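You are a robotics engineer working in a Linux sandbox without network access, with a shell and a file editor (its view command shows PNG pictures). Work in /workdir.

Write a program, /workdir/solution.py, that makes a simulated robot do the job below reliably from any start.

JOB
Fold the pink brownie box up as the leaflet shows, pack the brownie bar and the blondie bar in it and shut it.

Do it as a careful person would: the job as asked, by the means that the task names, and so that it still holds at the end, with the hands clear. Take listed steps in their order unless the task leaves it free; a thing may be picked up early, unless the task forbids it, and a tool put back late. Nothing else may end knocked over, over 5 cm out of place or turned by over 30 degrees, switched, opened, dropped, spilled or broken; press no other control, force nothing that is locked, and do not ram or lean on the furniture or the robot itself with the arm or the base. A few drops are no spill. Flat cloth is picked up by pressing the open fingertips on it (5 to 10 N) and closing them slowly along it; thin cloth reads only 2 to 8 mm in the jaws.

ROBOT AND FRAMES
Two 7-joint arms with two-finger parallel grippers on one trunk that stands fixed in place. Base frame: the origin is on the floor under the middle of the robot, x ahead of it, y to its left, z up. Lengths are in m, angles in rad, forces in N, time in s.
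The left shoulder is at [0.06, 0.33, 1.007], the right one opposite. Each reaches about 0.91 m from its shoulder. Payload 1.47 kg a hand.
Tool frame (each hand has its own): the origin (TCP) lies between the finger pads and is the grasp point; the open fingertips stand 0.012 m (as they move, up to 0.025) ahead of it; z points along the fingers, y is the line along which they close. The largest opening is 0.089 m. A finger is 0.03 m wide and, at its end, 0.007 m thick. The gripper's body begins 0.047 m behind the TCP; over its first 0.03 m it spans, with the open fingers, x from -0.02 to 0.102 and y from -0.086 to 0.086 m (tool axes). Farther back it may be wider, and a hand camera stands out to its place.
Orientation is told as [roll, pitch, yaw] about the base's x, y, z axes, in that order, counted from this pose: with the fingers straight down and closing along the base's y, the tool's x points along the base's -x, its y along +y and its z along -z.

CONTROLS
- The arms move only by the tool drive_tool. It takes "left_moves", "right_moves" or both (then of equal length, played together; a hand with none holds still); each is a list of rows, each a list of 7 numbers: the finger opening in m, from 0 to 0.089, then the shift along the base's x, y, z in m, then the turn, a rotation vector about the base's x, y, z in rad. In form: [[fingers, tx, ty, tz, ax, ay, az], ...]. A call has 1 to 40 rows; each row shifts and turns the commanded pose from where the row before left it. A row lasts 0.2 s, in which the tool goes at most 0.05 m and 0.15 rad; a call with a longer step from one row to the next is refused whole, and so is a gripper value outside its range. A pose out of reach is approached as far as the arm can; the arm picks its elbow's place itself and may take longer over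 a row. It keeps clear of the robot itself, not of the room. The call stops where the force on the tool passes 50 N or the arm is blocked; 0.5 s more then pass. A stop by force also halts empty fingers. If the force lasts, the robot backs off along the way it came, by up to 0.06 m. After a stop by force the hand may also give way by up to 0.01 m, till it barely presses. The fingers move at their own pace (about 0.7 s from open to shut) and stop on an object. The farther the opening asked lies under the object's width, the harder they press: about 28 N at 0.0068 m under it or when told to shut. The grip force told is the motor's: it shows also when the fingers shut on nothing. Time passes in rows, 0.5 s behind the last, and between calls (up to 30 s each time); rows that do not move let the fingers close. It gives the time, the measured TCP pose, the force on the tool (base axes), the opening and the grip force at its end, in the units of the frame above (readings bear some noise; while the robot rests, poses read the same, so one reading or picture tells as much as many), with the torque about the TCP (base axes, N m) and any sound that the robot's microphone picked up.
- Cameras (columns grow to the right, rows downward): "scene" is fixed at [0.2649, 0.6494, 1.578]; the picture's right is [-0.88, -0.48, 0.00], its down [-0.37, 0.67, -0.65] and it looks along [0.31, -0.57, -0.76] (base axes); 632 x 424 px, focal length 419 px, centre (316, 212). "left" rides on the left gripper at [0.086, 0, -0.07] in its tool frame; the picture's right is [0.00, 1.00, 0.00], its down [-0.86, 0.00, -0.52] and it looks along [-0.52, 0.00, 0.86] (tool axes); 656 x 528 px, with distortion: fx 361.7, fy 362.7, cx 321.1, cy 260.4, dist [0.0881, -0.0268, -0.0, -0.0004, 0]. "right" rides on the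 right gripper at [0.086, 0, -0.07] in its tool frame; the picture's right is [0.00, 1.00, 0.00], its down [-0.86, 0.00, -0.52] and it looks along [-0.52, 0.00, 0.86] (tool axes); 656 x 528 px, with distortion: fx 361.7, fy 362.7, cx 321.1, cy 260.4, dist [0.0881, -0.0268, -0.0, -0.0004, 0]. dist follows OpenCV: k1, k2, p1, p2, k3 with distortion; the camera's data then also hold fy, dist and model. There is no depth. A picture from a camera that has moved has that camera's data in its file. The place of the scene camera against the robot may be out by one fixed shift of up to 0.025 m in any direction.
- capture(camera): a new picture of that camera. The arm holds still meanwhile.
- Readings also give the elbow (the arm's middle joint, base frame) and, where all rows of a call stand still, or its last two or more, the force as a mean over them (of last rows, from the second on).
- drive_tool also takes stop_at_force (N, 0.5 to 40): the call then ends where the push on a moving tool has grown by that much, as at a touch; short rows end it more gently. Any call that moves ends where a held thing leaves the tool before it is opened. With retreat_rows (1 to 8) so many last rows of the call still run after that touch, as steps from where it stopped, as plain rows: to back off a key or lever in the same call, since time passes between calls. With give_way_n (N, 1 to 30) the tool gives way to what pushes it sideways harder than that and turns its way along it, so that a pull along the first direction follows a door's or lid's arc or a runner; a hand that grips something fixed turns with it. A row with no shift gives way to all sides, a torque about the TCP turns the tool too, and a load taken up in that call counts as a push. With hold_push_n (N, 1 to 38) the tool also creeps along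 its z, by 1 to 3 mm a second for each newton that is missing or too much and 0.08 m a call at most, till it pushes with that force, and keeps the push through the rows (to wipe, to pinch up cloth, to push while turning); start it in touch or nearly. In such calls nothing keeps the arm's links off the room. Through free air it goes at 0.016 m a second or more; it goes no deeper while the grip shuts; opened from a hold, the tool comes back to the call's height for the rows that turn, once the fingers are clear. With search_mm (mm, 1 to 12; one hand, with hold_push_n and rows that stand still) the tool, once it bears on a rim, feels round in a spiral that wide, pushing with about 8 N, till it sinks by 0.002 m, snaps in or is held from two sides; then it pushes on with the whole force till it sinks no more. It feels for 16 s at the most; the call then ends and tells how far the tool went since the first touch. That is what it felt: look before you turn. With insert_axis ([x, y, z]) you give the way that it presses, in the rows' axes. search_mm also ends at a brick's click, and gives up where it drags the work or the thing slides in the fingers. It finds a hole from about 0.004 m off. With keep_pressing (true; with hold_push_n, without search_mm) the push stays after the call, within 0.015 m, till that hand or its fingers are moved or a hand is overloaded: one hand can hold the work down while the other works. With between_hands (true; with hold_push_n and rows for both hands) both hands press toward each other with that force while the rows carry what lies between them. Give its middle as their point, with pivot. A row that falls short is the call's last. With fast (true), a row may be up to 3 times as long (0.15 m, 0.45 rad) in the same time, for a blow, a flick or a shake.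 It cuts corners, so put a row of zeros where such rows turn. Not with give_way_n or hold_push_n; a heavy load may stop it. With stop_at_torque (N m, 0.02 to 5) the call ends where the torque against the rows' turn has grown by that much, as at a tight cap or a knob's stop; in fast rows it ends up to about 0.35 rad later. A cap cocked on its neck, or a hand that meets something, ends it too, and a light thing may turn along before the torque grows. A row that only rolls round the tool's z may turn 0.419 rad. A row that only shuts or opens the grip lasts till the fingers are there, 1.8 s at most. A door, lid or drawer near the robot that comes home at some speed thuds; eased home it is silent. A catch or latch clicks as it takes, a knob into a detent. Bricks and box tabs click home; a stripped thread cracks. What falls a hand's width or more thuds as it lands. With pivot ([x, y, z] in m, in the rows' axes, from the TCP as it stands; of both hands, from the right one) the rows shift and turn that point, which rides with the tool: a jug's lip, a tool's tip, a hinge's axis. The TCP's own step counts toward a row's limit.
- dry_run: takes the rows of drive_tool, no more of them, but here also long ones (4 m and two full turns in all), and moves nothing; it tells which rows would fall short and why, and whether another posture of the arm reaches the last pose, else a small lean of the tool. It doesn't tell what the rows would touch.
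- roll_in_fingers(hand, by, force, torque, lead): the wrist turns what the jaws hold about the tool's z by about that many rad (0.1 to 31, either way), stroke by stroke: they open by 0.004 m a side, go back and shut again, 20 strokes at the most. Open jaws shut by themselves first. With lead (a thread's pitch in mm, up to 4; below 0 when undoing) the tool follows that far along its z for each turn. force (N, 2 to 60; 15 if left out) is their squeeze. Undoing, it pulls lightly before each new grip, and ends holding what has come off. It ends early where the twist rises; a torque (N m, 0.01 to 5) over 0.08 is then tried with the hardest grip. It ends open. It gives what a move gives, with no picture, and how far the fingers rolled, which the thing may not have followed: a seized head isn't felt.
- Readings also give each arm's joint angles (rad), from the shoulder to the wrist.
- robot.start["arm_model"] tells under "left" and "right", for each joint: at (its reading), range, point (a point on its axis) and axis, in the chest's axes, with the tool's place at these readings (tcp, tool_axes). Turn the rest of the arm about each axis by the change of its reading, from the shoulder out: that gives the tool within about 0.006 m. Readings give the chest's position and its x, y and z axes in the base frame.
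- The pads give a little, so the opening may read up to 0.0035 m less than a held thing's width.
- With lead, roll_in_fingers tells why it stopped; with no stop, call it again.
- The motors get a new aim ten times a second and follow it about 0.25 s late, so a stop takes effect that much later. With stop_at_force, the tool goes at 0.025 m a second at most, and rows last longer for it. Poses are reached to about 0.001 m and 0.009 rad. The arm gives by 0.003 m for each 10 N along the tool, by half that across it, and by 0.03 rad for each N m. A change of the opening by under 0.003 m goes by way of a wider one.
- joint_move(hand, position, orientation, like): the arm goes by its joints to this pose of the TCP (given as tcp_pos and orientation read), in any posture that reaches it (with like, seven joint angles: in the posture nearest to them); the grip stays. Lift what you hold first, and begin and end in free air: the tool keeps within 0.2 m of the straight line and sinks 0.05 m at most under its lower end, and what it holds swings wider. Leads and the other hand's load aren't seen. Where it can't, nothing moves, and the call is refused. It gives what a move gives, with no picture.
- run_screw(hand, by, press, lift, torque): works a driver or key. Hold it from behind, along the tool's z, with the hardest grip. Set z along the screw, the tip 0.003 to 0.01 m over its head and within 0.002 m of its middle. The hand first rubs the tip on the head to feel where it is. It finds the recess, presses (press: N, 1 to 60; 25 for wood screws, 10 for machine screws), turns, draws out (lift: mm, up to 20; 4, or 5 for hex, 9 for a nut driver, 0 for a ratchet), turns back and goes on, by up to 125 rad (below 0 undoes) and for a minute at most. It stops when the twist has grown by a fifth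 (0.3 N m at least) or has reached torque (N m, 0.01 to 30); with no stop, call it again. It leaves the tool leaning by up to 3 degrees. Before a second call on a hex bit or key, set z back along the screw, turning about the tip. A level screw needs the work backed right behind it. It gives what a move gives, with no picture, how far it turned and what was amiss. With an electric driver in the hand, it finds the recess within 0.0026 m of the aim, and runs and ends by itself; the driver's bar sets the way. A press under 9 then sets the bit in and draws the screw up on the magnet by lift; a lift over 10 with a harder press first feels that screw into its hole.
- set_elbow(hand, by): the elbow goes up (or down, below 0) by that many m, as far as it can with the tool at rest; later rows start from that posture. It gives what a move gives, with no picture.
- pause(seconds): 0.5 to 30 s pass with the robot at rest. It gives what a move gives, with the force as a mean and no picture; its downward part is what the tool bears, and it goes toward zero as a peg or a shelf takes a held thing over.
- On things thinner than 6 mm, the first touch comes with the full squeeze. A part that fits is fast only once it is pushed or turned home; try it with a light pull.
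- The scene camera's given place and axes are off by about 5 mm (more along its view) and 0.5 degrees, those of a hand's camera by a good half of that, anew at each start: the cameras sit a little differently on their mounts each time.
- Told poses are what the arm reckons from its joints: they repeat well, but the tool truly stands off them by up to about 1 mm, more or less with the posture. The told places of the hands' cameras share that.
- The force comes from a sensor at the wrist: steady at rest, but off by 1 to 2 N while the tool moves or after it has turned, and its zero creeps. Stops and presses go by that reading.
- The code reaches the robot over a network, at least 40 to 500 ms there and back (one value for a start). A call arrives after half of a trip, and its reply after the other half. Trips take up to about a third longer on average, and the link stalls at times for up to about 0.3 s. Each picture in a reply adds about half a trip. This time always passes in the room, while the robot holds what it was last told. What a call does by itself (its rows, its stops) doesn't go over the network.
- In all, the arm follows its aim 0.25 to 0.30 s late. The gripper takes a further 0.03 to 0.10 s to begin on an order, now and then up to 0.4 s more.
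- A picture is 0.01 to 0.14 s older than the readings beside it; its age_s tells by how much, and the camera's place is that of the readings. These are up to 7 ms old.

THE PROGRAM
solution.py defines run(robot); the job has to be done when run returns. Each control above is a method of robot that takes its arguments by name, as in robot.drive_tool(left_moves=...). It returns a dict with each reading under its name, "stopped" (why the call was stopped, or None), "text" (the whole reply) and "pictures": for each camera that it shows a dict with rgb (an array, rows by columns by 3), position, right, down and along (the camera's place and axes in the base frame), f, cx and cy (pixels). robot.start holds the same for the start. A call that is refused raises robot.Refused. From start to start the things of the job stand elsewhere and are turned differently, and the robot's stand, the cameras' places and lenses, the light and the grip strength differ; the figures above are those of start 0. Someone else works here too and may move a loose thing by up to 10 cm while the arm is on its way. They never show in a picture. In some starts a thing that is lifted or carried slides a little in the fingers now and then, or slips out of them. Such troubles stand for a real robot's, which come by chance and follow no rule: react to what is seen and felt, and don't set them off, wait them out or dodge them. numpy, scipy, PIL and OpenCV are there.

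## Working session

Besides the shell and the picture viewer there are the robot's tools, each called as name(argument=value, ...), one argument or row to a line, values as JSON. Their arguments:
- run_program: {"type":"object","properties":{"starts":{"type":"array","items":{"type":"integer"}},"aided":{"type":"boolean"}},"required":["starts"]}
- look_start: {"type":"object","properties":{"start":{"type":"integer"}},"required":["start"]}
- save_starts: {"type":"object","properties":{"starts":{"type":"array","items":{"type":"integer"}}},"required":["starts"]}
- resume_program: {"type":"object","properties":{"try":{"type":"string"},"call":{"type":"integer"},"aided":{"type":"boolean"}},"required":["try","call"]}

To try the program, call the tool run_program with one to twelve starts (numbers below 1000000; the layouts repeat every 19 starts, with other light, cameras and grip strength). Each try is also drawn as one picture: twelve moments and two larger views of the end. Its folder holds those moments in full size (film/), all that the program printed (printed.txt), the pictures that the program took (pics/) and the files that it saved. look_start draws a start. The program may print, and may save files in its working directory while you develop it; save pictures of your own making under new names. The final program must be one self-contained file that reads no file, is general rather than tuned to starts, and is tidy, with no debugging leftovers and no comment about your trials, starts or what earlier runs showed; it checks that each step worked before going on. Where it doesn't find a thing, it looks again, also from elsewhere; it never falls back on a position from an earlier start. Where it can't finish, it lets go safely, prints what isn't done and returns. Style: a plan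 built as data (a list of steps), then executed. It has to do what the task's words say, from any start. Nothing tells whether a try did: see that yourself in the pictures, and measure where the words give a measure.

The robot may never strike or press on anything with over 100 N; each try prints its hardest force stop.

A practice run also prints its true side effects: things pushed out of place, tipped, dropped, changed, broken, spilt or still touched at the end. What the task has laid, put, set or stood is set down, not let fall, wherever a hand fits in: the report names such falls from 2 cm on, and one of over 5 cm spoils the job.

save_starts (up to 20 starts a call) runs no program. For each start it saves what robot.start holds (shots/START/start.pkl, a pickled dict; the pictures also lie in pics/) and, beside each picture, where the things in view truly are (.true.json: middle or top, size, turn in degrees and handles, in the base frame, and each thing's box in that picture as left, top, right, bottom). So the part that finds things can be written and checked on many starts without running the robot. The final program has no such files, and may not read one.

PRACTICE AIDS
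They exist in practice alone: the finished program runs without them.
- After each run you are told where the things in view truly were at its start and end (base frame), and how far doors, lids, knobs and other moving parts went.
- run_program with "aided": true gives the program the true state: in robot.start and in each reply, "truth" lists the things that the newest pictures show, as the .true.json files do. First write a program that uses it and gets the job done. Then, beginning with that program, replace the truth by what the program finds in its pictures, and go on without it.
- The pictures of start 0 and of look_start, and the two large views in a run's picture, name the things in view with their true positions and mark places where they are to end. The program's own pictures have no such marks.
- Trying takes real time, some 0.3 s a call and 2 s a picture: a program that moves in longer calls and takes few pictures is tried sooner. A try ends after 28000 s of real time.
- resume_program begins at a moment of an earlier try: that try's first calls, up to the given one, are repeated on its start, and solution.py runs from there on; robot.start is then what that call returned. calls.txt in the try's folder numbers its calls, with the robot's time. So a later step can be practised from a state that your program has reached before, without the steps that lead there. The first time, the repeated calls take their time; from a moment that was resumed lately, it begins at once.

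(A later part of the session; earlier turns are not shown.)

```bash
cd /workdir/dev; wc -l parts/*.py; cat parts/p4_job.py
```

```text
   94 parts/dbg.py
  253 parts/p1_motion.py
  362 parts/p2_vision.py
  104 parts/p3_fold.py
  654 parts/p4_job.py
 1467 total


# ---------------------------------------------------------------- the job

READY = {"left": (vec(410, 200, 0), (1.3, -0.3, -0.8, 2.0, 0.0, 1.3, -2.6)),
         "right": (vec(410, -200, 0), (0.1, -0.3, 0.3, 2.0, 0.0, 1.3, -2.6))}
PARKED = {"left": Pose(vec(0, 170, 225), ACROSS, 60), "right": Pose(vec(-20, -130, 170), turn(Z, -20), 60)}
TRAY_SPOT = resting_pose(0, 35, lean(Y, 15) * ACROSS)
SLANTED = lean(-Y, 25)
EASIEST_X = 490.0
UPRIGHT_REACH = 690.0
PAD_GIVE = 0.05
FINGER = 7.0
GRIP_GAP = BAR_WIDTH - 4.5


class Job:
    """The skills, and what is known of the things."""

    def __init__(self, robot):
        self.rig = Rig(robot)
        self.cameras = defaultdict(Camera)
        self.box = make_box()
        self.bars = {name: make_bar(name) for name in ("brownie", "blondie")}
        self.ceiling = max(self.rig.pose(hand).tip[2] for hand in HANDS)
        self.table_edge = self.leaflet = self.slab = self.place = None
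        self.rolled = self.locked = False
        self.lifted = set()

    # ---- moving

    def go(self, **ways):
        self.rig.go(self.box.frame, **ways)
        for hand in ways:
            if self.pose(hand).tip[2] > 62 and not self.pose(hand).push.any():
                self.rig.arms[hand].settle(self.rig.reply)

    def pose(self, hand):
        return self.rig.pose(hand, self.box.frame)

    def over(self, hand, goal, height):
        """Waypoints up to the height and across to above the goal."""
        here = self.pose(hand)
        return [here.moved(0 * Z), here.moved(Z * max(0, height - here.tip[2])), goal.moved(Z * max(0, height - goal.tip[2]))]

    def hop(self, hand, goal, height):
        return self.over(hand, goal, height) + [goal]

    def park(self, aside=0):
        self.rise(110)
        for hand, way in (("right", -1), ("left", 1)):
            spot = PARKED[hand].moved(vec(0, way, 0.5) * aside)
            x, y, _ = self.pose(hand).tip - spot.tip
            self.go(**{hand: [spot.moved(vec(x, y, 0) if hand == "left" else min(x, 0) * X), spot]})
            self.rig.restore_posture(hand)

    def let_go(self):
        """Ends all pushing and opens fingers that grip something."""
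        self.rig.carrying = False
        for hand in HANDS:
            pose, opening = self.pose(hand), self.rig.opening(hand)
            self.go(**{hand: [pose.moved(0 * Z, gap=min(88.9, opening + 16) if self.rig.grips(hand) else pose.gap)] * 2})

    def rise(self, height):
        self.go(**{hand: self.over(hand, self.pose(hand), height)[:2] for hand in HANDS})

    def hold(self, hand, spot, force, height=70):
        """Presses the card down at the spot."""
        here = self.pose(hand)
        if not here.push.any() or np.linalg.norm(here.tip - spot.tip) > 6:
            self.go(**{hand: self.over(hand, spot, height)})
            self.look()
            self.go(**{hand: pressing(spot, force)})

    # ---- looking

    def views(self, *names):
        links = np.vstack([arm.links() for arm in self.rig.arms.values()])
        return [View(self.cameras[name], self.rig.robot.capture(camera=name)["pictures"][name], links)
                for name in names or HANDS]

    def see(self, *guesses, scope=1):
        return track(self.box, self.views(), *guesses, scope=scope)

    def look(self, *guesses):
        """Makes sure in the middle of a step that the box is where and how it is thought to be."""
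        before = self.box.frame
        if not self.see(*guesses):
            raise Trouble("the box does not look as it should")
        if apart(before, self.box.frame) > 15:
            raise Trouble("the box has moved")

    def regain(self, *guesses):
        """Finds the box from above, with the hands out of the way."""
        for aside, scope in ((0, 1), (90, 3)):
            self.park(aside)
            if self.see(*guesses, scope=scope):
                return
        raise Trouble("the box is not to be seen")

    def seek(self, bar):
        """Finds a bar that is not where it was thought to be."""
        for shift in (vec(0, 0, 190), vec(-90, 90, 190), vec(60, -110, 190)):
            spot = Pose(np.clip(self.slab.origin + shift, (380, -300, 0), (640, 0, 2000)), turn(Z, -20), 88.9)
            self.go(right=self.over("right", spot.within(self.box.frame), 110))
            if find_bar(bar, self.views(), 320):
                return
        raise Trouble(f"the {bar.name} is not to be seen")

    def survey(self):
        """Finds the blank, the table, the leaflet and the bars, and learns how the cameras sit."""
        rig, box = self.rig, self.box
        self.glance()
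        self.cameras.clear()
        middle = box.frame.out(vec(0, 60, 200)) - 45 * X
        middle[0] = max(middle[0], 410)
        aside = Pose(vec(min(middle[0], 560), middle[1] - 310, middle[2]), turn(Z, -20), 88.9)
        around = []
        for yaw in (20, 110, 200, 290):
            rig.go(BASE, left=[Pose(middle, turn(Z, yaw), 88.9)], right=[aside])
            around += self.views("left")
            if yaw > 90:
                rig.restore_posture("left")
        others = self.views("right")
        find_blank(box, around)
        calibrate(box, around, {"x": 30, "y": 30, "z": 30, "yaw": 5})
        self.touch_table()
        calibrate(box, around, {"x": 10, "y": 10, "yaw": 2})
        calibrate(box, others, {})
        self.table_edge = find_table_edge(box, around[1:])
        self.leaflet = find_leaflet(box, around + others)
        self.slab = Frame(box.frame.origin + vec(0, -250, SLAB[2] + BAR_HEIGHT / 2), 0.0)
        for bar in self.bars.values():
            bar.state.update(zip("xyz", self.slab.origin))
            if not find_bar(bar, around + others, 320):
                self.seek(bar)
        brownie, blondie = (bar.frame for bar in self.bars.values())
        self.slab = Frame((brownie.origin + blondie.origin) / 2, brownie.yaw)

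    def glance(self):
        """Brings the arms into their working posture and finds the blank roughly."""
        self.rise(self.ceiling - self.box.state["z"])
        for width in (1.0, 1.7):
            for hand, (point, posture) in READY.items():
                self.rig.swing(hand, Pose(point * (1, width, 1) + self.ceiling * Z, UPRIGHT, 88.9), posture)
            self.cameras.clear()
            if find_blank(self.box, self.views("scene", *HANDS)):
                return
        raise Trouble("the blank is not to be seen")

    def touch_table(self):
        """Takes the table's height from a fingertip that presses on the blank."""
        spot = resting_pose(0, 40, ACROSS)
        self.go(left=[spot.moved(25 * Z)])
        unloaded = self.rig.force("left")[2]
        for depth in range(4, 20, 3):
            self.go(left=[spot.moved(-depth * Z, step=6)])
            force = self.rig.force("left")[2] - unloaded
            if force > 5:
                self.box.state["z"] = self.rig.tip("left")[2] - CARD + PAD_GIVE * force
                self.go(left=[spot.moved(25 * Z)])
                return
        raise Trouble("the table is not where it was seen")

    # ---- placing the box

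    def choose_place(self, yaw, least_y, front, overhang):
        """A frame for the box that both hands reach: on the table, short of the leaflet and with the front
        clear of the bars' slab. The near edge, this far out, lies well on or well off the table."""
        x = max(self.table_edge + 85, min(EASIEST_X, self.leaflet - 195))
        if abs(x - overhang - self.table_edge) < 8:
            x = self.table_edge + overhang - 10
        slab = np.vstack([bar.frame.out(ground(0 * Z, 70, 10)[2:-2].reshape(-1, 3)) for bar in self.bars.values()])
        for y in np.arange(least_y, 320, 5):
            place = Frame(vec(x, y, self.box.state["z"]), yaw)
            across, along, _ = place.into(slab).T
            if np.all(along < np.interp(np.abs(across), *front)):
                break
        return place

    def place_blank(self):
        self.place = self.choose_place(-8, 150, ((85, 135, 150), (-205, -160, 300)), 118)
        self.bring()

    def place_tray(self):
        self.place = self.choose_place(-2, 100, ((95, 150, 170), (-105, -60, 300)), 102)
        self.bring()

    def bring(self):
        """Slides the box to its place."""
        for tolerance in (14, 14, 18, 22, 26, 35):
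            if apart(self.box.frame, self.place) < tolerance:
                return
            if self.locked:
                self.pull()
            else:
                self.drag()
            self.box.state.update(zip("xyz", self.place.origin), yaw=self.place.yaw)
            self.rise(110)
            if not self.see():
                self.regain()
        raise Trouble("the box does not slide into place")

    def drag(self):
        """Slides the blank under the pressing fingertips of both hands."""
        frame, flat = self.box.frame, self.box.state["near side"] < 10
        inboard = np.clip(self.table_edge + 35 - frame.out(155 * Y)[0], 0, 50)
        spots = {"right": resting_pose(0, -105 if flat else -5, turn(Z, -20 - max(0, frame.yaw)) * lean(-Y, 15 if flat else 8)),
                 "left": resting_pose(inboard, 155, ACROSS)}
        self.go(**{hand: self.over(hand, spot, 30 if flat else 100) for hand, spot in spots.items()})
        self.look()
        self.go(**{hand: pressing(spot, 12) for hand, spot in spots.items()})
        self.rig.go(BASE, **{hand: carried(self.pose(hand), self.box.frame, self.place, 1.2) for hand in HANDS})

    def pull(self):
        """Slides the tray by its front wall."""
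        grip = Pose(vec(0, -78, 30), UPRIGHT, 30)
        self.go(left=self.over("left", PARKED["left"], 225), right=self.over("right", grip, 70))
        self.rig.restore_posture("left")
        self.look()
        self.go(right=[grip, replace(grip, gap=6), replace(grip, gap=6)])
        way = carried(self.pose("right"), self.box.frame, self.place)
        self.rig.go(BASE, right=way + way[-1:] * 2 + [replace(way[-1], gap=30)] * 2)

    # ---- folding

    def stroke(self, hand, panel, stations):
        """Runs a stroke while the other hand braces the card against it; gives the force at its end."""
        hold, poses = self.pose(OTHER[hand]), panel.stroke(stations)
        brace = [replace(hold, push=hold.push[2] * Z - 0.6 * (pose.push @ panel.inward) * panel.inward) for pose in poses]
        self.go(**{hand: poses, OTHER[hand]: brace})
        return self.rig.force(hand)

    def pry(self, part, panel):
        """Raises a short panel off the table by the friction of a pad pushed against its edge."""
        for squeeze in (14, 14, 18):
            if self.box.state[part] > 12:
                return
            self.go(left=[panel.pad(*touch_edge(0)[0])])
            loaded = self.stroke("left", panel, touch_edge(squeeze) + [(angle, -2, 0, 8, squeeze, 0.31 * squeeze) for angle in (14, 60)])
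            free = self.stroke("left", panel, [(60, 0, 0, 8, 0, 0), (50, 10, 0, 8, 0, 0), (22, 12, 0, 8, 0, 0)])
            self.look({part: 24 if np.linalg.norm(loaded - free) > 2 else 0})
        if self.box.state[part] <= 12:
            raise Trouble("its edge does not come off the table")

    def crease(self, panel, angle, seconds, release):
        """Bends a half-raised panel to the angle, holds it there and eases it back; it keeps about half of the bend."""
        stations = [(22, 10, 9, 8, 0, 0), (22, 0, 9, 8, 0, 0), (40, -1, 9, 8, 3, 3), (70, 0, 9, 8, 0, 4)]
        self.stroke("left", panel, stations + [(angle, 0, 9, 5, 0, 4)] * (1 + seconds * 5))
        self.go(left=[panel.pad(now, 0, 9, 5, 0, 0) for now in np.linspace(angle - 15, release, 6)]
                + [panel.pad(release, 0, 9, 5, 0, 0).moved(45 * Z)])

    def fold_side(self, side):
        panel = Panel(vec(76, 22, 0) * (side, 1, 1), -side * X, 46, ACROSS)
        self.go(left=self.over("left", panel.pad(*touch_edge(0)[0]), 70))
        self.hold("right", resting_pose(-35 * side, -22, lean(-Y, 30)), 28, 25)
        self.pry(SIDES[side] + " side", panel)
        self.crease(panel, 135, 6, 54)

    def fold_ear(self, side, end):
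        """Sweeps an ear of a raised side round and holds it bent back, so that it stays square."""
        hand, wrist = ("left", ALONG) if end > 0 else ("right", UPRIGHT)

        def at(angle, off=0.0):
            along, normal = vec(-side * sin(angle), end * cos(angle), 0), vec(side * cos(angle), end * sin(angle), 0)
            stand_off = HALF + off + np.abs(normal) @ vec(15, 7, 0)
            return Pose(vec(80 * side, 78 * end, 16) + np.interp(angle, (0, 60), (45, 34)) * along + stand_off * normal,
                        lean(end * Y, 12) * wrist, 0.0)
        self.go(**{hand: self.over(hand, at(0, 14), 70)})
        if end > 0:
            self.hold("right", resting_pose(0, -35, SLANTED), 15, 25)
        else:
            self.hold("left", TRAY_SPOT, 25)
        sweep = [at(angle) for angle in np.linspace(0, 163, 14)]
        self.go(**{hand: [at(0, 14)] * 2 + sweep + sweep[-1:] * 18})
        self.go(**{hand: [at(angle) for angle in (145, 120, 95, 70)] + [at(70).moved(55 * Z)]})

    def raise_front(self):
        panel = Panel(-81.5 * Y, Y, 99.5, UPRIGHT)
        self.go(right=self.over("right", panel.pad(*touch_edge(0)[0]), 90))
        self.hold("left", TRAY_SPOT, 25)
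        if self.box.state["front wall"] < 20:
            self.go(right=[panel.pad(*touch_edge(0)[0])])
            self.stroke("right", panel, touch_edge(7) + [(6, -2, 0, 8, 7, 0.4), (17, -3, 0, 8, 7, 1), (2, -2, 0, 8, 7, 0), (2, 6, 0, 8, 0, 0)])
            self.stroke("right", panel, touch_edge(5) + [(15, -3, 2, 25, 5, 1), (40, -3, 9, 25, 0, 2)])
        else:
            self.stroke("right", panel, [(15, 12, 9, 25, 0, 0), (20, -3, 9, 25, 0, 0), (40, -3, 9, 25, 0, 2)])
        self.stroke("right", panel, [(45, -3, 9, 25, 0, 2), (55, -2, 9, 20, 0, 2), (75, -2, 9, 8, 0, 2)] + [(94, -2, 9, 8, 0, 2)] * 8)
        self.go(right=[panel.pad(now, 0, 9, 8, 0, 0) for now in np.linspace(80, 35, 4)] + [panel.pad(35, 0, 9, 8, 0, 0).moved(58 * Z)])

    def lock_front(self):
        """Makes the front a double wall round the ears and presses its tabs home."""
        if not self.clicks():
            self.roll_inner_wall()
            self.seat_tabs()
        for x in (0, -42, 42):
            top = Pose(vec(x, -76, 51), UPRIGHT, 0)
            self.go(right=self.over("right", top, 60) + [replace(top, push=-force * Z, step=4) for force in (3, 8, 14, 22, 32, 32, 32)])
            if self.clicks() >= 2:
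                break
        self.go(right=[top.moved(30 * Z)], left=self.over("left", self.pose("left"), 85))
        if not self.clicks():
            raise Trouble("the tabs did not click")
        self.locked = True

    def clicks(self):
        return self.rig.heard.count("click")

    def press_ears(self):
        """Bears on the back ears, which brings the sides upright and the front ears down under the wall's top."""
< truncated lines 318-376 >
...=-6.5)
        self.go(left=self.hop("left", panel.pad(22, 10, 9, 8, 0, 0), 32))
        self.crease(panel, 152, 5, 84)

    def raise_back(self):
        """Starts the back wall's crease by turning the lid at its near wing, then pushes the lid over."""
        lid = Panel(81.5 * Y, -Y, 201, ACROSS, 0.0, -15.0)

        def on_wing(angle, gap):
            point = lid.hinge + vec(-71.8 - 0.3 * gap, 0, HALF) + 115 * lid.radial(angle) + 14 * lid.tangent(angle)
            return Pose(point, lean(Y, 20 - angle) * ACROSS, gap)
        self.hold("right", resting_pose(0, 10, SLANTED), 10, 75)
        firmly = [replace(self.pose("right"), push=-25 * Z)]
        if self.box.state["back wall"] < 20:
            self.go(left=self.hop("left", on_wing(0, 48), 70))
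            self.go(left=[on_wing(0, gap) for gap in range(48, -1, -8)])
            self.go(left=[on_wing(angle, 0) for angle in (0, *range(0, 55, 6))] + [on_wing(54, 0)] * 15, right=firmly)
            self.go(left=[on_wing(angle, 0) for angle in (46, 38, 30)] + [on_wing(30, 48)])
        self.get_behind(lid)
        self.go(right=firmly)
        self.stroke("left", lid, [(11, 15, 22, 25, 0, 0), (11, 1, 22, 25, 0, 0), (55, 1, 25, 25, 0, 0), (80, 0, 25, 25, 0, 0)])
        self.stroke("left", lid, [(80, 0, 25, 25, 0, 0)] + [(104, 0, 25, 25, 0, 0)] * 20)
        self.go(left=[lid.pad(now, 3, 25, 25, 0, 0) for now in range(90, 15, -10)])

    def get_behind(self, lid):
        """Takes the left hand round to the outside of the lid."""
        _, along, height = self.pose("left").tip
        self.go(left=self.hop("left", lid.pad(11, 15, 22, 25, 0, 0), 0 if along > 260 and height < 50 else max(135, height)))

    # ---- packing and shutting

    def grip_on(self, bar):
        """The right hand's pose round a bar, in the bar's frame; for a far bar it leans toward the shoulder."""
        frame = bar.frame
        toward = (self.rig.arms["right"].points[1] * 1e3 - frame.origin) * (1, 1, 0)
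        tilt = np.clip((np.linalg.norm(toward) - UPRIGHT_REACH) / 4.5, 0, 25)
        rot = lean(toward, tilt) * turn(Z, (frame.yaw + 195) % 180 - 195)
        return Pose(frame.origin - (4 - 0.3 * tilt) * Z, rot, 70).within(frame)

    def pack(self, name):
        bar = self.bars[name]
        self.go(left=self.over("left", PARKED["left"].moved(80 * Y), 225))
        self.rig.restore_posture("left")
        if bar.name in self.lifted and self.packed(bar):
            return
        grip = self.pick_up(bar)
        source = grip.out_of(bar.frame)
        try:
            self.put_in(bar, grip)
        except Trouble:
            self.put_back(bar, grip, source.within(self.box.frame))
            raise
        if not self.packed(bar):
            raise Trouble("the bar does not lie in the box")

    def pick_up(self, bar):
        """Grips the bar no harder than it takes, since it may be soft; gives the grip in the bar's frame."""
        grip = self.close_in(bar)
        self.descend(bar, grip.moved(grip.rot.apply(Z) * (tip_length(GRIP_GAP) - tip_length(grip.gap))))
        self.lifted.add(bar.name)
        self.rig.set_gap("right", GRIP_GAP)
        self.rig.carrying = True
        return self.rig.pose("right", bar.frame)

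    def holds(self, bar, grip):
        """Whether the bar is felt in the fingers or else seen there."""
        if self.rig.grips("right"):
            return True
        hand, view = self.rig.pose("right"), self.views("right")[0]
        turned = hand.rot * grip.rot.inv()
        x, y, z = hand.tip - turned.apply(grip.tip)
        mask = view.silhouette(bar, bar.points(x=x, y=y, z=z, yaw=np.degrees(turned.as_rotvec()[2])))[0]
        return np.sum(mask * view.maps(bar.name)[1]) > 0.2 * mask.sum()

    def carry(self, way):
        self.go(right=[replace(pose, step=min(pose.step, 20)) for pose in way])

    def close_in(self, bar):
        """Brings the open fingers to just over the bar, following it if it has moved; gives the grip."""
        for _ in range(6):
            self.go(right=self.over("right", self.grip_on(bar).out_of(bar.frame).within(self.box.frame), 80))
            if self.relocate(bar) > 40:
                continue
            play, walls = (self.play_beside(bar, thing) for thing in (self.other_than(bar), self.box))
            if play < 7 and not self.inside(bar):
                self.stagger()
                continue
            grip = replace(self.grip_on(bar), gap=BAR_WIDTH + np.clip(min(play, walls - 6), 7, 24))
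            self.descend(bar, grip.moved(30 * Z))
            if self.relocate(bar) < 6:
                return replace(self.grip_on(bar), gap=grip.gap)
        raise Trouble("the fingers find no way round the bar")

    def relocate(self, bar):
        """Looks where the bar lies, and on what; gives how far that is from where it was thought to be."""
        before = bar.frame
        for _ in range(2):
            if not find_bar(bar, self.views(), 320):
                self.seek(bar)
                return np.inf
            on_slab = np.all(np.abs(self.slab.into(bar.frame.origin))[:2] < SLAB[:2] / 2)
            height = self.box.state["z"] + BAR_HEIGHT / 2 + (SLAB[2] if on_slab else CARD if self.inside(bar) else 0)
            if abs(height - bar.state["z"]) < 1:
                break
            bar.state["z"] = height
        return np.linalg.norm(bar.frame.origin - before.origin) + abs(bar.frame.yaw - before.yaw) / 2

    def descend(self, bar, pose):
        """Lowers the right hand to a pose in the bar's frame."""
        free, height = self.rig.force("right")[2], self.rig.pose("right", bar.frame).tip[2]
        self.rig.go(bar.frame, right=[pose.moved((height - pose.tip[2]) * Z), replace(pose, step=12)])
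        if self.rig.force("right")[2] > free + 4:
            raise Trouble("the fingers have landed on something")

    def play_beside(self, bar, thing):
        """The room that the thing leaves beside a finger on the bar's flank (mm)."""
        along, across, up = bar.frame.into(thing.points()).T
        return np.min(np.abs(across[(np.abs(along) < 18) & (up < 45)]), initial=99) - BAR_WIDTH / 2 - FINGER

    def stagger(self):
        """Slides two bars that lie too close for a finger past each other, lengthwise."""
        first, second = self.bars.values()
        ahead = second.frame.into(first.frame.origin)[0]
        forward = second.frame.rot.apply(np.copysign(1, ahead) * X)
        for bar, way in ((first, forward), (second, -forward)):
            way, by = np.sign(way @ bar.frame.rot.apply(X)) * X, (76 - abs(ahead)) / 2
            behind = self.grip_on(bar).moved(-73 * way, gap=16)
            self.go(right=self.over("right", behind.out_of(bar.frame).within(self.box.frame), 80))
            self.descend(bar, behind)
            self.rig.go(bar.frame, right=[behind.moved((8 + by) * way, step=6), behind.moved(by * way)])
            bar.state.update(zip("xyz", bar.frame.out(by * way)))

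    def put_in(self, bar, grip):
        """Carries the bar low over the table, then over the wall, and lays it in the free half of the box."""
        other = self.other_than(bar)
        side = -1 if self.inside(other) and self.box.frame.into(other.frame.origin)[0] > 0 else 1
        turned = np.degrees(grip.rot.as_euler("zyx")[0])
        bed = grip.out_of(Frame(vec(30 * side, 0, CARD + BAR_HEIGHT / 2), -90 + 180 * round(turned / 180)))
        start = self.pose("right").moved(28 * Z, step=10)
        short = max(0, 1 - 145 / np.abs(start.tip[:2]).max())
        brink = start.moved(short * (bed.tip - start.tip) * (1, 1, 0))
        self.carry([start, brink])
        self.look()
        if not self.holds(bar, grip):
            raise Trouble("the bar is not in the fingers")
        free = self.rig.force("right")[2]
        self.carry([bed.moved((brink.tip - bed.tip) * (1, 1, 0) + 59 * Z)] * 2 + [bed.moved(59 * Z)] * 2 + [bed.moved(30 * Z, step=14)])
        if self.rig.force("right")[2] > free + 4:
            raise Trouble("something is in the bar's way")
        self.look()
        self.set_down(bed)

    def put_back(self, bar, grip, source):
        """Returns the bar to where it was taken from, if it is still in the fingers."""
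        self.rig.carrying = False
        self.carry(self.over("right", source, 70))
        if self.holds(bar, grip):
            self.set_down(source)

    def set_down(self, bed):
        """Lowers the bar until it is borne, and lets it go."""
        free = self.rig.force("right")[2]
        for height in (10, 0):
            self.go(right=[bed.moved(height * Z, step=4 + height)])
            if self.rig.force("right")[2] > free + 4:
                break
        self.rig.carrying = False
        self.rig.set_gap("right", BAR_WIDTH + 7)

    def other_than(self, bar):
        return next(each for each in self.bars.values() if each is not bar)

    def inside(self, bar):
        return np.abs(self.box.frame.into(bar.frame.origin)).max() < 60

    def packed(self, bar):
        """Looks into the box. The bar has to lie in it and, if it is the first, to leave one half free."""
        self.go(right=self.over("right", Pose(vec(0, -40, 130), turn(Z, -20), 88.9), 80))
        self.rig.restore_posture("right")
        before = dict(bar.state)
        bar.state.update(zip("xyz", self.box.frame.out((CARD + BAR_HEIGHT / 2) * Z)))
        if not find_bar(bar, self.views("right"), 60) or not self.inside(bar):
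            bar.state = before
            return False
        across = self.box.frame.into(bar.points())[:, 0]
        return self.inside(self.other_than(bar)) or across.min() > -4 or across.max() < 4 or np.abs(across).max() > 66

    def lower_lid(self):
        """Brings the lid over with both wings squeezed in, until they have entered the tray."""
        back = Panel(vec(64, 81.5, 0), -Y, 201, ACROSS, 76.0, -15.0)
        lid = replace(back, hinge=vec(64, 81.5, 48), length=153)
        self.get_behind(back)
        self.hold("right", Pose(vec(0, -73, 52.5), SLANTED, 0), 20, 80)
        self.stroke("left", back, [(11, 15, 22, 25, 0, 0), (14, 2, 22, 25, 0, 0), (30, 1, 25, 25, 0, 0), (90, 0, 33, 25, 0, 0)])
        self.stroke("left", lid, [(90, 0, 33, 25, 0, 0), (122, 0, 33, 28, 0, 0)])
        self.go(left=[cupping_pose(122, 100)],
                right=self.over("right", Pose(vec(-125, -75, 80), lean(-Y, 10), 0), 80) + [poking_pose(122, 120).moved(0 * Z), poking_pose(122, 100)])
        self.look({"back wall": 90, "lid": 31})
        squeeze = [(122, 90, 1), (122, 80, 4), (122, 73, 7), (122, 67.5, 11), (122, 67.5, 11)]
        lower = [(angle, 67.5, 11) for angle in range(126, 159, 4)]
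        for stations in (squeeze, lower, [(158, 90)]):
            self.go(left=[cupping_pose(*station) for station in stations], right=[poking_pose(*station) for station in stations])

    def shut_lid(self):
        """Tucks the flap behind the front wall and presses the lid home."""
        self.go(left=[cupping_pose(163, 90, 0, 5)], right=[Pose(vec(-110, -105, 70), turn(Z, -10), 0), Pose(vec(0, -105, 57), SLANTED, 0)])
        self.go(right=[Pose(vec(0, -76, 56), SLANTED, 0, step=8)])
        self.go(left=[cupping_pose(170, 90, 0, 5)], right=[Pose(vec(0, -79, 56), SLANTED, 0, step=1)])
        self.go(right=[Pose(vec(0, -130, 80), turn(Z, -15) * SLANTED, 0)])
        for angle in (175, 180, 182):
            self.go(left=[cupping_pose(angle, 90, 0, 5)])
        self.park()


# ---------------------------------------------------------------- the plan

@dataclass
class Step:
    """A skill with its arguments. For each part that it folds: the angle to be expected, and the least that will do."""
    title: str
    skill: object
    arguments: tuple = ()
    folds: dict = field(default_factory=dict)


PLAN = [
    Step("find the blank and the bars", Job.survey),
    Step("slide the blank to where both hands reach it", Job.place_blank),
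    Step("fold the near side up", Job.fold_side, (-1,), {"near side": (78, 64)}),
    Step("fold the far side up", Job.fold_side, (1,), {"far side": (78, 64)}),
    Step("turn the far back ear in", Job.fold_ear, (1, 1), {"far back ear": (90, 70)}),
    Step("turn the near back ear in", Job.fold_ear, (-1, 1), {"near back ear": (90, 70)}),
    Step("turn the far front ear in", Job.fold_ear, (1, -1), {"far front ear": (90, 65)}),
    Step("turn the near front ear in", Job.fold_ear, (-1, -1), {"near front ear": (90, 65)}),
    Step("fold the front wall up", Job.raise_front, (), {"front wall": (44, 30)}),
    Step("roll the inner wall over and lock it", Job.lock_front, (), {"front wall": (90, 82)}),
    Step("slide the tray to where both hands reach the lid", Job.place_tray),
    Step("fold the near wing up", Job.fold_wing, (-1,), {"near wing": (45, 32)}),
    Step("fold the far wing up", Job.fold_wing, (1,), {"far wing": (45, 32)}),
    Step("fold the flap up", Job.fold_flap, (), {"flap": (92, 76)}),
    Step("fold the back wall up", Job.raise_back, (), {"back wall": (41, 28), "lid": (6, -20)}),
    Step("pack the brownie bar", Job.pack, ("brownie",)),
    Step("pack the blondie bar", Job.pack, ("blondie",)),
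    Step("lower the lid with its wings inside", Job.lower_lid, (),
         {"back wall": (90, 75), "lid": (67, 50), "near wing": (88, 70), "far wing": (88, 70)}),
    Step("tuck the flap in and shut the lid", Job.shut_lid, (),
         {"back wall": (90, 80), "lid": (90, 84), "near wing": (90, 70), "far wing": (90, 70)}),
]
ATTEMPTS = 4


def carry_out(job, step):
    """Does the step and checks it; after a trouble it finds the box anew and tries again. Tells whether it worked."""
    state = job.box.state
    stages = [{part: state[part] + share * (angle - state[part]) for part, (angle, _) in step.folds.items()}
              for share in (1, 0, 0.3, 0.7)][:4 if step.folds else 1]

    def unfolded():
        return [part for part, (_, least) in step.folds.items() if job.box.state[part] < least]
    for attempt in range(ATTEMPTS):
        try:
            if job.place and (attempt or apart(job.box.frame, job.place) > 45):
                job.let_go()
                job.regain(*stages[1:] + stages[:1])
                job.bring()
            step.skill(job, *step.arguments)
            if step.folds and (not job.see(*stages[:2]) or unfolded()):
                job.regain(*stages)
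            if not unfolded():
                return True
            print(f"{step.title}: the {unfolded()[0]} has not stayed folded")
        except (Trouble, job.rig.robot.Refused) as trouble:
            print(f"{step.title}: {trouble}")
    return False


def run(robot):
    job = Job(robot)
    for number, step in enumerate(PLAN):
        if not carry_out(job, step):
            with suppress(Trouble, robot.Refused):
                job.let_go()
                job.rise(110)
            print("Not done:", "; ".join(step.title for step in PLAN[number:]))
            return
    print("The box is folded, packed and shut.")
```

```bash
cd /workdir/dev; cat parts/p1_motion.py
```

```text
import re
import numpy as np
import cv2
from collections import defaultdict
from contextlib import suppress
from dataclasses import dataclass, field, replace
from scipy.spatial.transform import Rotation

HANDS = ("left", "right")
X, Y, Z = np.eye(3)


class Trouble(Exception):
    """A step that did not work."""


def vec(*values):
    return np.array(values, float)


def turn(axis, degrees):
    return Rotation.from_rotvec(np.radians(degrees) * axis)


def cos(degrees):
    return np.cos(np.radians(degrees))


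def sin(degrees):
    return np.sin(np.radians(degrees))


def lean(toward, degrees):
    """Tips an upright hand's body toward a level direction."""
    return turn(np.cross(Z, toward) / np.linalg.norm(toward), degrees)


@dataclass
class Frame:
    """A level frame: its origin in the base frame (mm) and its yaw (degrees)."""
    origin: np.ndarray
    yaw: float

    @property
    def rot(self):
        return turn(Z, self.yaw)

    def out(self, points):
        return self.origin + self.rot.apply(points)

    def into(self, points):
        return self.rot.inv().apply(points - self.origin)


BASE = Frame(np.zeros(3), 0.0)


# ---------------------------------------------------------------- motion

@dataclass
class Pose:
    """A waypoint: the point midway between the fingertips (mm), the turn from fingers-down,
    the opening (mm), the force to exert there (N) and the longest step per row (mm)."""
    tip: np.ndarray
    rot: Rotation
    gap: float
    push: np.ndarray = field(default_factory=lambda: np.zeros(3))
    step: float = 35.0

    def moved(self, shift, **changes):
        return replace(self, tip=self.tip + shift, **{"push": np.zeros(3), "step": 35.0, **changes})

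    def out_of(self, frame):
        return replace(self, tip=frame.out(self.tip), rot=frame.rot * self.rot, push=frame.rot.apply(self.push))

    def within(self, frame):
        back = frame.rot.inv()
        return replace(self, tip=frame.into(self.tip), rot=back * self.rot, push=back.apply(self.push))


def tip_length(gap):
    """How far the fingertips stand ahead of the TCP: the fingers swing on 55 mm links."""
    return np.sqrt(55.0 ** 2 - (gap / 2 - 8.95) ** 2) - 30.0


class Arm:
    """One arm: its kinematics, its springiness and the pose that it was last told."""
    JOINT_STIFFNESS = vec(1600, 1150, 800, 900, 1500, 650, 1500)
    GIVE_ALONG, GIVE_ACROSS = 0.26, 0.19

    def __init__(self, name, start):
        model = start["arm_model"][name]
        chest, axes = vec(*start["chest position"]), np.array(start["chest axes"])
        self.name = name
        self.zero = np.array(model["at"])
        self.limits = np.array(model["range"])
        self.points = chest + np.array(model["point"]) @ axes
        self.axes = np.array(model["axis"]) @ axes
        self.axes /= np.linalg.norm(self.axes, axis=1)[:, None]
        self.tool_point = chest + np.array(model["tcp"]) @ axes
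        self.tool_axes = (np.array(model["tool_axes"]) @ axes).T
        self.joints, self.unloaded = self.zero, vec(*start[name + "_wrist_force"])
        self.adopt(start, float(np.clip(start[name + "_gripper_width"] * 1e3, 0, 88.9)))

    def measured(self, reply):
        return vec(*reply[self.name + "_tcp_pos"]) * 1e3, Rotation.from_euler("xyz", reply[self.name + "_orientation"])

    def adopt(self, reply, gap):
        """Takes the measured pose, less the arm's give under its load, as the commanded one."""
        tcp, self.rot = self.measured(reply)
        self.tcp = tcp - self.compliance() @ (reply[self.name + "_wrist_force"] - self.unloaded)
        self.pose = Pose(tcp - self.rot.apply(Z) * tip_length(gap), self.rot, gap)
        self.readings = 0

    def settle(self, reply):
        """A stop leaves the commanded pose in doubt; the mean of the readings in free air tells it."""
        tcp, rot = self.measured(reply)
        self.unloaded = vec(*reply[self.name + "_wrist_force"])
        self.readings += 1
        self.tcp = self.tcp + (tcp - self.tcp) / self.readings
        self.rot = Rotation.from_rotvec((rot * self.rot.inv()).as_rotvec() / self.readings) * self.rot

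    def forward(self, joints):
        """The TCP (m), the tool's axes, the joints' points and the Jacobian."""
        rot, shift, points, axes = np.eye(3), np.zeros(3), [], []
        turns = Rotation.from_rotvec(self.axes * (joints - self.zero)[:, None]).as_matrix()
        for point, axis, own in zip(self.points, self.axes, turns):
            points.append(rot @ point + shift)
            axes.append(rot @ axis)
            shift, rot = shift + rot @ (point - own @ point), rot @ own
        tcp, points, axes = rot @ self.tool_point + shift, np.array(points), np.array(axes)
        return tcp, rot @ self.tool_axes, points, np.vstack([np.cross(axes, tcp - points).T, axes.T])

    def links(self):
        """Points along the arm from the shoulder to the gripper's body (mm)."""
        tcp, axes, points, _ = self.forward(self.joints)
        chain = np.vstack([points, tcp - 0.1 * axes[:, 2]]) * 1e3
        return np.linspace(chain[:-1], chain[1:], 9).reshape(-1, 3)

    def compliance(self):
        """How far the tool gives under a force, in mm per N."""
        _, axes, _, jacobian = self.forward(self.joints)
        along = np.outer(axes[:, 2], axes[:, 2])
        return (1e3 * jacobian[:3] / self.JOINT_STIFFNESS @ jacobian[:3].T
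                + self.GIVE_ALONG * along + self.GIVE_ACROSS * (np.eye(3) - along))

    def sample(self, waypoints):
        """Cuts the way through the waypoints into one pose per row."""
        poses, last = [], self.pose
        for goal in waypoints:
            swing = (goal.rot * last.rot.inv()).as_rotvec()
            count = max(1, int(np.ceil(max(np.linalg.norm(goal.tip - last.tip) / goal.step,
                                           np.linalg.norm(goal.push - last.push) / 10,
                                           np.linalg.norm(swing) / 0.125, abs(goal.gap - last.gap) / 24))))
            for part in np.arange(1, count + 1) / count:
                poses.append(Pose(last.tip + part * (goal.tip - last.tip),
                                  Rotation.from_rotvec(part * swing) * last.rot,
                                  last.gap + part * (goal.gap - last.gap),
                                  last.push + part * (goal.push - last.push), goal.step + 1))
            last = goal
        return poses

    def rows(self, poses):
        """The rows for these poses; a push is made by aiming past the touch by the arm's give."""
        give, rows = self.compliance(), []
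        for pose in poses:
            tcp = pose.tip + pose.rot.apply(Z) * tip_length(pose.gap) + give @ pose.push
            row = [pose.gap / 1e3, *(tcp - self.tcp) / 1e3, *(pose.rot * self.rot.inv()).as_rotvec()]
            rows.append([float(value) for value in row])
            self.tcp, self.rot, self.pose = tcp, pose.rot, pose
        return rows


class Rig:
    """Both arms, driven through waypoints."""
    THIRD_JOINT = {"left": -0.3, "right": 0.45}

    def __init__(self, robot):
        self.robot = robot
        self.reply = robot.start
        self.arms = {hand: Arm(hand, robot.start) for hand in HANDS}
        self.heard = ""
        self.carrying = False
        self.note(robot.start)

    def note(self, reply):
        self.reply = reply
        self.heard += reply["text"]
        for hand, arm in self.arms.items():
            arm.joints = vec(*reply[hand + "_joint angles"])

    def pose(self, hand, frame=BASE):
        return self.arms[hand].pose.within(frame)

    def force(self, hand, frame=BASE):
        return frame.rot.inv().apply(self.reply[hand + "_wrist_force"])

    def opening(self, hand):
        return self.reply[hand + "_gripper_width"] * 1e3

    def grips(self, hand):
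        """Whether the fingers press on something between them."""
        return self.reply[hand + "_gripper_force"] > 1.2 and self.opening(hand) > max(1.5, self.arms[hand].pose.gap)

    def tip(self, hand, frame=BASE):
        """The measured point midway between the fingertips."""
        tcp, rot = self.arms[hand].measured(self.reply)
        return frame.into(tcp - rot.apply(Z) * tip_length(self.opening(hand)))

    def go(self, frame, **ways):
        """Moves each named hand through its waypoints, given in the frame; the other keeps its pose and push."""
        ways = {hand: [pose.out_of(frame) for pose in ways.get(hand, ())] for hand in HANDS}
        while any(ways.values()):
            tracks = {hand: arm.sample(ways[hand]) or [arm.pose] for hand, arm in self.arms.items()}
            total = max(map(len, tracks.values()))
            for track in tracks.values():
                track += [track[-1]] * (total - len(track))
            done = min(40, total)
            self.note(self.robot.drive_tool(**{hand + "_moves": self.arms[hand].rows(track[:done])
                                               for hand, track in tracks.items()}))
            stop = self.reply["stopped"] or " ".join(re.findall(r"\w+ hand out of reach", self.reply["text"]))
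            if stop:
                row = re.search(r"row (\d+)", stop)
                done = min(int(row.group(1)) if row else done, total - 1)
                for hand, arm in self.arms.items():
                    arm.adopt(self.reply, tracks[hand][done].gap)
                if "left the tool" not in stop or self.carrying:
                    raise Trouble(stop)
            ways = {hand: track[done:] for hand, track in tracks.items()}

    def set_gap(self, hand, gap):
        """Moves the fingers alone and by a single order, which is gentlest on a soft thing."""
        arm = self.arms[hand]
        self.note(self.robot.drive_tool(**{hand + "_moves": [[float(gap) / 1e3, 0, 0, 0, 0, 0, 0]] * 7}))
        arm.pose = Pose(arm.tcp - arm.rot.apply(Z) * tip_length(gap), arm.rot, gap)

    def swing(self, hand, pose, like):
        """Goes by the joints to a pose in free air, in the posture nearest to the given one."""
        arm = self.arms[hand]
        tcp = pose.tip + pose.rot.apply(Z) * tip_length(arm.pose.gap)
        self.note(self.robot.joint_move(hand=hand, position=(tcp / 1e3).tolist(),
                                        orientation=pose.rot.as_euler("xyz").tolist(), like=list(like)))
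        arm.adopt(self.reply, arm.pose.gap)
        if self.reply["stopped"]:
            raise Trouble(self.reply["stopped"])
        arm.tcp, arm.rot, arm.pose, arm.readings = tcp, pose.rot, replace(pose, gap=arm.pose.gap), 10

    def restore_posture(self, hand):
        """Undoes the drift of the elbow, by which the first and third joints turn against each other."""
        arm = self.arms[hand]
        drift = arm.joints[2] - self.THIRD_JOINT[hand]
        if abs(drift) > 0.2:
            self.swing(hand, arm.pose, (arm.joints + drift * vec(1, 0, -1, 0, 0, 0, 0)).tolist())
```

```bash
cd /workdir/dev; sed -n 312,380p parts/p4_job.py; cat parts/p3_fold.py
```

```text
        self.go(left=self.hop("left", ears.moved(12 * Z), 75))
        self.go(left=[ears, replace(ears, push=-6 * Z), Pose(vec(0, 82, 43), ACROSS, 77, -6 * Z, 5),
                      Pose(vec(0, 82, 36.5), ACROSS, 77, -11 * Z, 5)])
        self.look({"near side": 91, "far side": 91})

    def roll_inner_wall(self):
        """Stands the front wall up and rolls the inner wall over the ears. Halfway the left hand leaves them
        for the floor, since the sides, pressed in, would keep the wall's top from taking its full crease."""
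        wall, bend = self.box.state["front wall"], np.clip(self.box.state["wall top"] + self.box.state["inner wall"], 0, 70)
        if self.rolled:
            self.hold("left", TRAY_SPOT, 20)
            front = Panel(-81.5 * Y, Y, 49, UPRIGHT, 88.0, 44.0)
            way = front.stroke([(max(14, wall - 15), 14, 9, 20, 0, 0), (max(20, wall), 2, 9, 20, 0, 0), (90, 0, 9, 30, 0, 0)])
            way += [replace(front, gap=56.0, lead=28.0).pad(90, 0, 9, 30, 0, 0)]
        else:
            self.press_ears()
            way = [rolling_pose(wall - 14, max(0, bend - 25), 18)] + [rolling_pose(now, bend) for now in np.linspace(wall, 90, 6)]
            way += [rolling_pose(90, now) for now in np.linspace(bend, 90, 10)]
        self.go(right=self.hop("right", way[0], 110) + way[1:])
        if not self.rolled:
            self.go(left=self.over("left", TRAY_SPOT, 64) + pressing(TRAY_SPOT, 12))
        for bends in ((110, 120, 130), (140,) + (150,) * 20):
            self.go(right=[rolling_pose(90, now) for now in bends])
        self.rolled = True

    def seat_tabs(self):
        """Pinches the double wall shut, then rocks it while pressing down, which draws the tabs into their slots."""
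        for station in ((-49, 12, 4), (-52, 6, 8), (-56, 6, 8), (-60, 8, 8, 0), (-66, 9, 8, 0), (-72, 10, 6, 0), (-74, 10, 0, 0), (-74, 7, 0, 0)):
            self.go(right=[pinching_pose(*station)])
        closed = self.rig.opening("right") < 14
        for station in ((7, 0, 0, 10), (6, 6, 0, 12), (5, 10, 0, 12)) if closed else ():
            self.go(right=[pinching_pose(-74, *station)])
        self.go(right=[Pose(vec(0, -78, 9), UPRIGHT, 24), Pose(vec(0, -86, 12), UPRIGHT, 60)])
        self.go(right=[Pose(vec(0, -86, 75), UPRIGHT, 60)])
        self.box.state.update({"front wall": 90.0, "wall top": 90.0, "inner wall": 90.0})
        self.look(*[] if self.clicks() else [{"front wall": 90}, {"front wall": 52, "wall top": 50, "inner wall": 66}])
        if self.box.state["front wall"] < 78:
            raise Trouble("the tabs did not find their slots")

    def fold_wing(self, side):
        """Bends a wing only to upright: it has to stay springy, since its friction is what keeps the lid shut."""
        panel = Panel(vec(71.8 * side, 235, 0), -side * X, 37.9, ACROSS)
        self.make_way(panel)
        self.hold("right", resting_pose(35, 190, lean(-Y, 30)) if side < 0 else resting_pose(-10, 185, turn(Z, -25) * lean(-Y, 30)), 28, 75)
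        self.pry(SIDES[side] + " wing", panel)
        self.crease(panel, 92, 0, 37)

    def make_way(self, panel):
        """Draws the right hand back over the tray and takes the left one to a panel of the lid."""
        self.go(right=self.over("right", Pose(vec(0, np.clip(self.pose("right").tip[1], 0, 90), 80), lean(-Y, 20), 0), 75))
        self.go(left=self.over("left", panel.pad(*touch_edge(0)[0]), 70))

    def fold_flap(self):
        panel = Panel(282.3 * Y, -Y, 39.2, ALONG)
        self.make_way(panel)
        self.hold("right", resting_pose(0, 190, lean(-Y, 30)), 28, 75)
        self.pry("flap", panel)
        panel = replace(panel, gap=0.0, lead=-6.5)
        self.go(left=self.hop("left", panel.pad(22, 10, 9, 8, 0, 0), 32))
        self.crease(panel, 152, 5, 84)

    def raise_back(self):
        """Starts the back wall's crease by turning the lid at its near wing, then pushes the lid over."""
        lid = Panel(81.5 * Y, -Y, 201, ACROSS, 0.0, -15.0)

        def on_wing(angle, gap):
            point = lid.hinge + vec(-71.8 - 0.3 * gap, 0, HALF) + 115 * lid.radial(angle) + 14 * lid.tangent(angle)
            return Pose(point, lean(Y, 20 - angle) * ACROSS, gap)
        self.hold("right", resting_pose(0, 10, SLANTED), 10, 75)


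# ---------------------------------------------------------------- folding

ACROSS = turn(Z, 270)
ALONG = turn(Z, 180)
UPRIGHT = Rotation.identity()
OTHER = {"left": "right", "right": "left"}


@dataclass
class Panel:
    """A panel to be raised by its free edge: a point on its hinge, the level direction in which it folds, its length,
    the hand's turn and opening, and how far the touching side of the finger lies from the hand's middle."""
    hinge: np.ndarray
    inward: np.ndarray
    length: float
    wrist: Rotation
    gap: float = 30.0
    lead: float = 15.0

    def radial(self, angle):
        return -self.inward * cos(angle) + Z * sin(angle)

    def tangent(self, angle):
        return self.inward * sin(angle) + Z * cos(angle)

    def pad(self, angle, beyond, drop, tilt, squeeze, lift):
        """The pose with the outer pad against the free edge, its tip dropped below that edge."""
        tilted = lean(-self.inward, tilt)
        edge = self.hinge + HALF * Z + (self.length + beyond) * self.radial(angle) - HALF * self.tangent(angle)
        corner = edge - drop * self.radial(max(angle, 90 - tilt))
        return Pose(corner + tilted.apply(self.inward) * self.lead, tilted * self.wrist, self.gap,
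                    lift * self.tangent(angle) - squeeze * self.radial(angle))

    def stroke(self, stations):
        """One pose per row through the stations, each given as the arguments of pad."""
        stations, poses = np.array(stations, float), [self.pad(*stations[0])]
        for last, goal in zip(stations, stations[1:]):
            count = max(1, int(np.ceil(np.max(np.abs(goal - last) / vec(6, 5, 5, 6, 7, 7)))))
            poses += [self.pad(*station) for station in np.linspace(last, goal, count + 1)[1:]]
        return poses


def touch_edge(squeeze):
    return [(0, 9, -6, 8, 0, 0), (0, 9, -1, 8, 0, 0), (0, 5, 0, 8, 0, -3), (0, 0, 0, 8, 2, -3),
            (0, -2, 0, 8, squeeze, -3), (0, -2, 0, 8, squeeze, -3), (0, -2, 0, 8, squeeze, 0)]


def rolling_pose(wall, bend, beyond=0.0):
    """The inner fingertip on the inner wall, for a front wall at this angle with this bend over its top."""
    def along(angle):
        return vec(0, -cos(angle), sin(angle))
    tilt, radius = np.interp(bend, (90, 160), (20, 0)), np.interp(bend, (0, 70, 180), (34, 41, 39)) + beyond
    tilted, outward = lean(-Y, tilt), along(wall + bend - 90)
    stand_off = HALF - np.min(tilted.apply([[0, 0, 0], [0, 4, 0], [0, 7, 1.5]]) @ outward)
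    corner = (vec(0, -81.5, HALF) + 48 * along(wall) + 7 * along(wall + np.interp(bend, (0, 88, 110, 135), (0, 70, 70, 105)))
              + radius * along(wall + bend) + stand_off * outward)
    gap = 56.0 if bend < 95 else (corner[1] + 83.5) / cos(tilt)
    return Pose(corner - tilted.apply(Y) * gap / 2, tilted, gap)


def pinching_pose(y, z, tilt, told=None, press=0.0):
    """The inner fingertip at this place by the inner wall's foot, the outer finger behind the front wall."""
    tilted, gap = lean(Y, tilt), (y + 83 + 38 * sin(tilt)) / cos(tilt)
    return Pose(vec(0, y, z) - tilted.apply(Y) * gap / 2, tilted, gap if told is None else told, -press * Z)


def on_lid(angle, pose):
    """Carries a pose, given from the shut lid's hinge, along with the lid; it is shut at 180 degrees."""
    swing = turn(X, angle - 180)
    return replace(pose, tip=vec(0, 81.5, HALF + 48) + swing.apply(pose.tip), rot=swing * pose.rot)


def cupping_pose(angle, x, force=0, pitch=30):
    """The open left hand with one fingertip on the lid's outside and the other against the far wing."""
    rot = turn(Y, 16) * turn(X, pitch)
    return on_lid(angle, Pose(vec(x, -120, -19.5) + rot.apply([-38, 15, 0]), rot * ACROSS, 76, -force * X, 20))


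def poking_pose(angle, x, force=0):
    """The shut right hand against the near wing."""
    rot = turn(Y, -16) * turn(X, 45)
    return on_lid(angle, Pose(vec(-x, -110, -19.5) - rot.apply(15 * X), rot, 0, force * X, 20))


def resting_pose(x, y, rot):
    """The shut fingertips on card that lies flat."""
    return Pose(vec(x, y, CARD - 0.5 + np.abs(rot.inv().apply(Z)) @ vec(15, 4, 0)), rot, 0.0)


def pressing(spot, force):
    return [spot.moved(8 * Z), spot.moved(Z, step=4), replace(spot, push=-force * Z)]


def apart(first, second):
    """How far the box's rim travels between two of its frames (mm)."""
    return np.linalg.norm(first.origin - second.origin) + 3 * abs(first.yaw - second.yaw)


def carried(pose, start, goal, share=1.0):
    """The way of a pose that is fixed to the box while the box slides from one frame to the other."""
    return [pose.out_of(Frame(start.origin + part * (goal.origin - start.origin), start.yaw + part * (goal.yaw - start.yaw)))
            for part in np.linspace(0, share, int(apart(start, goal) / 9) + 2)[1:]]
```

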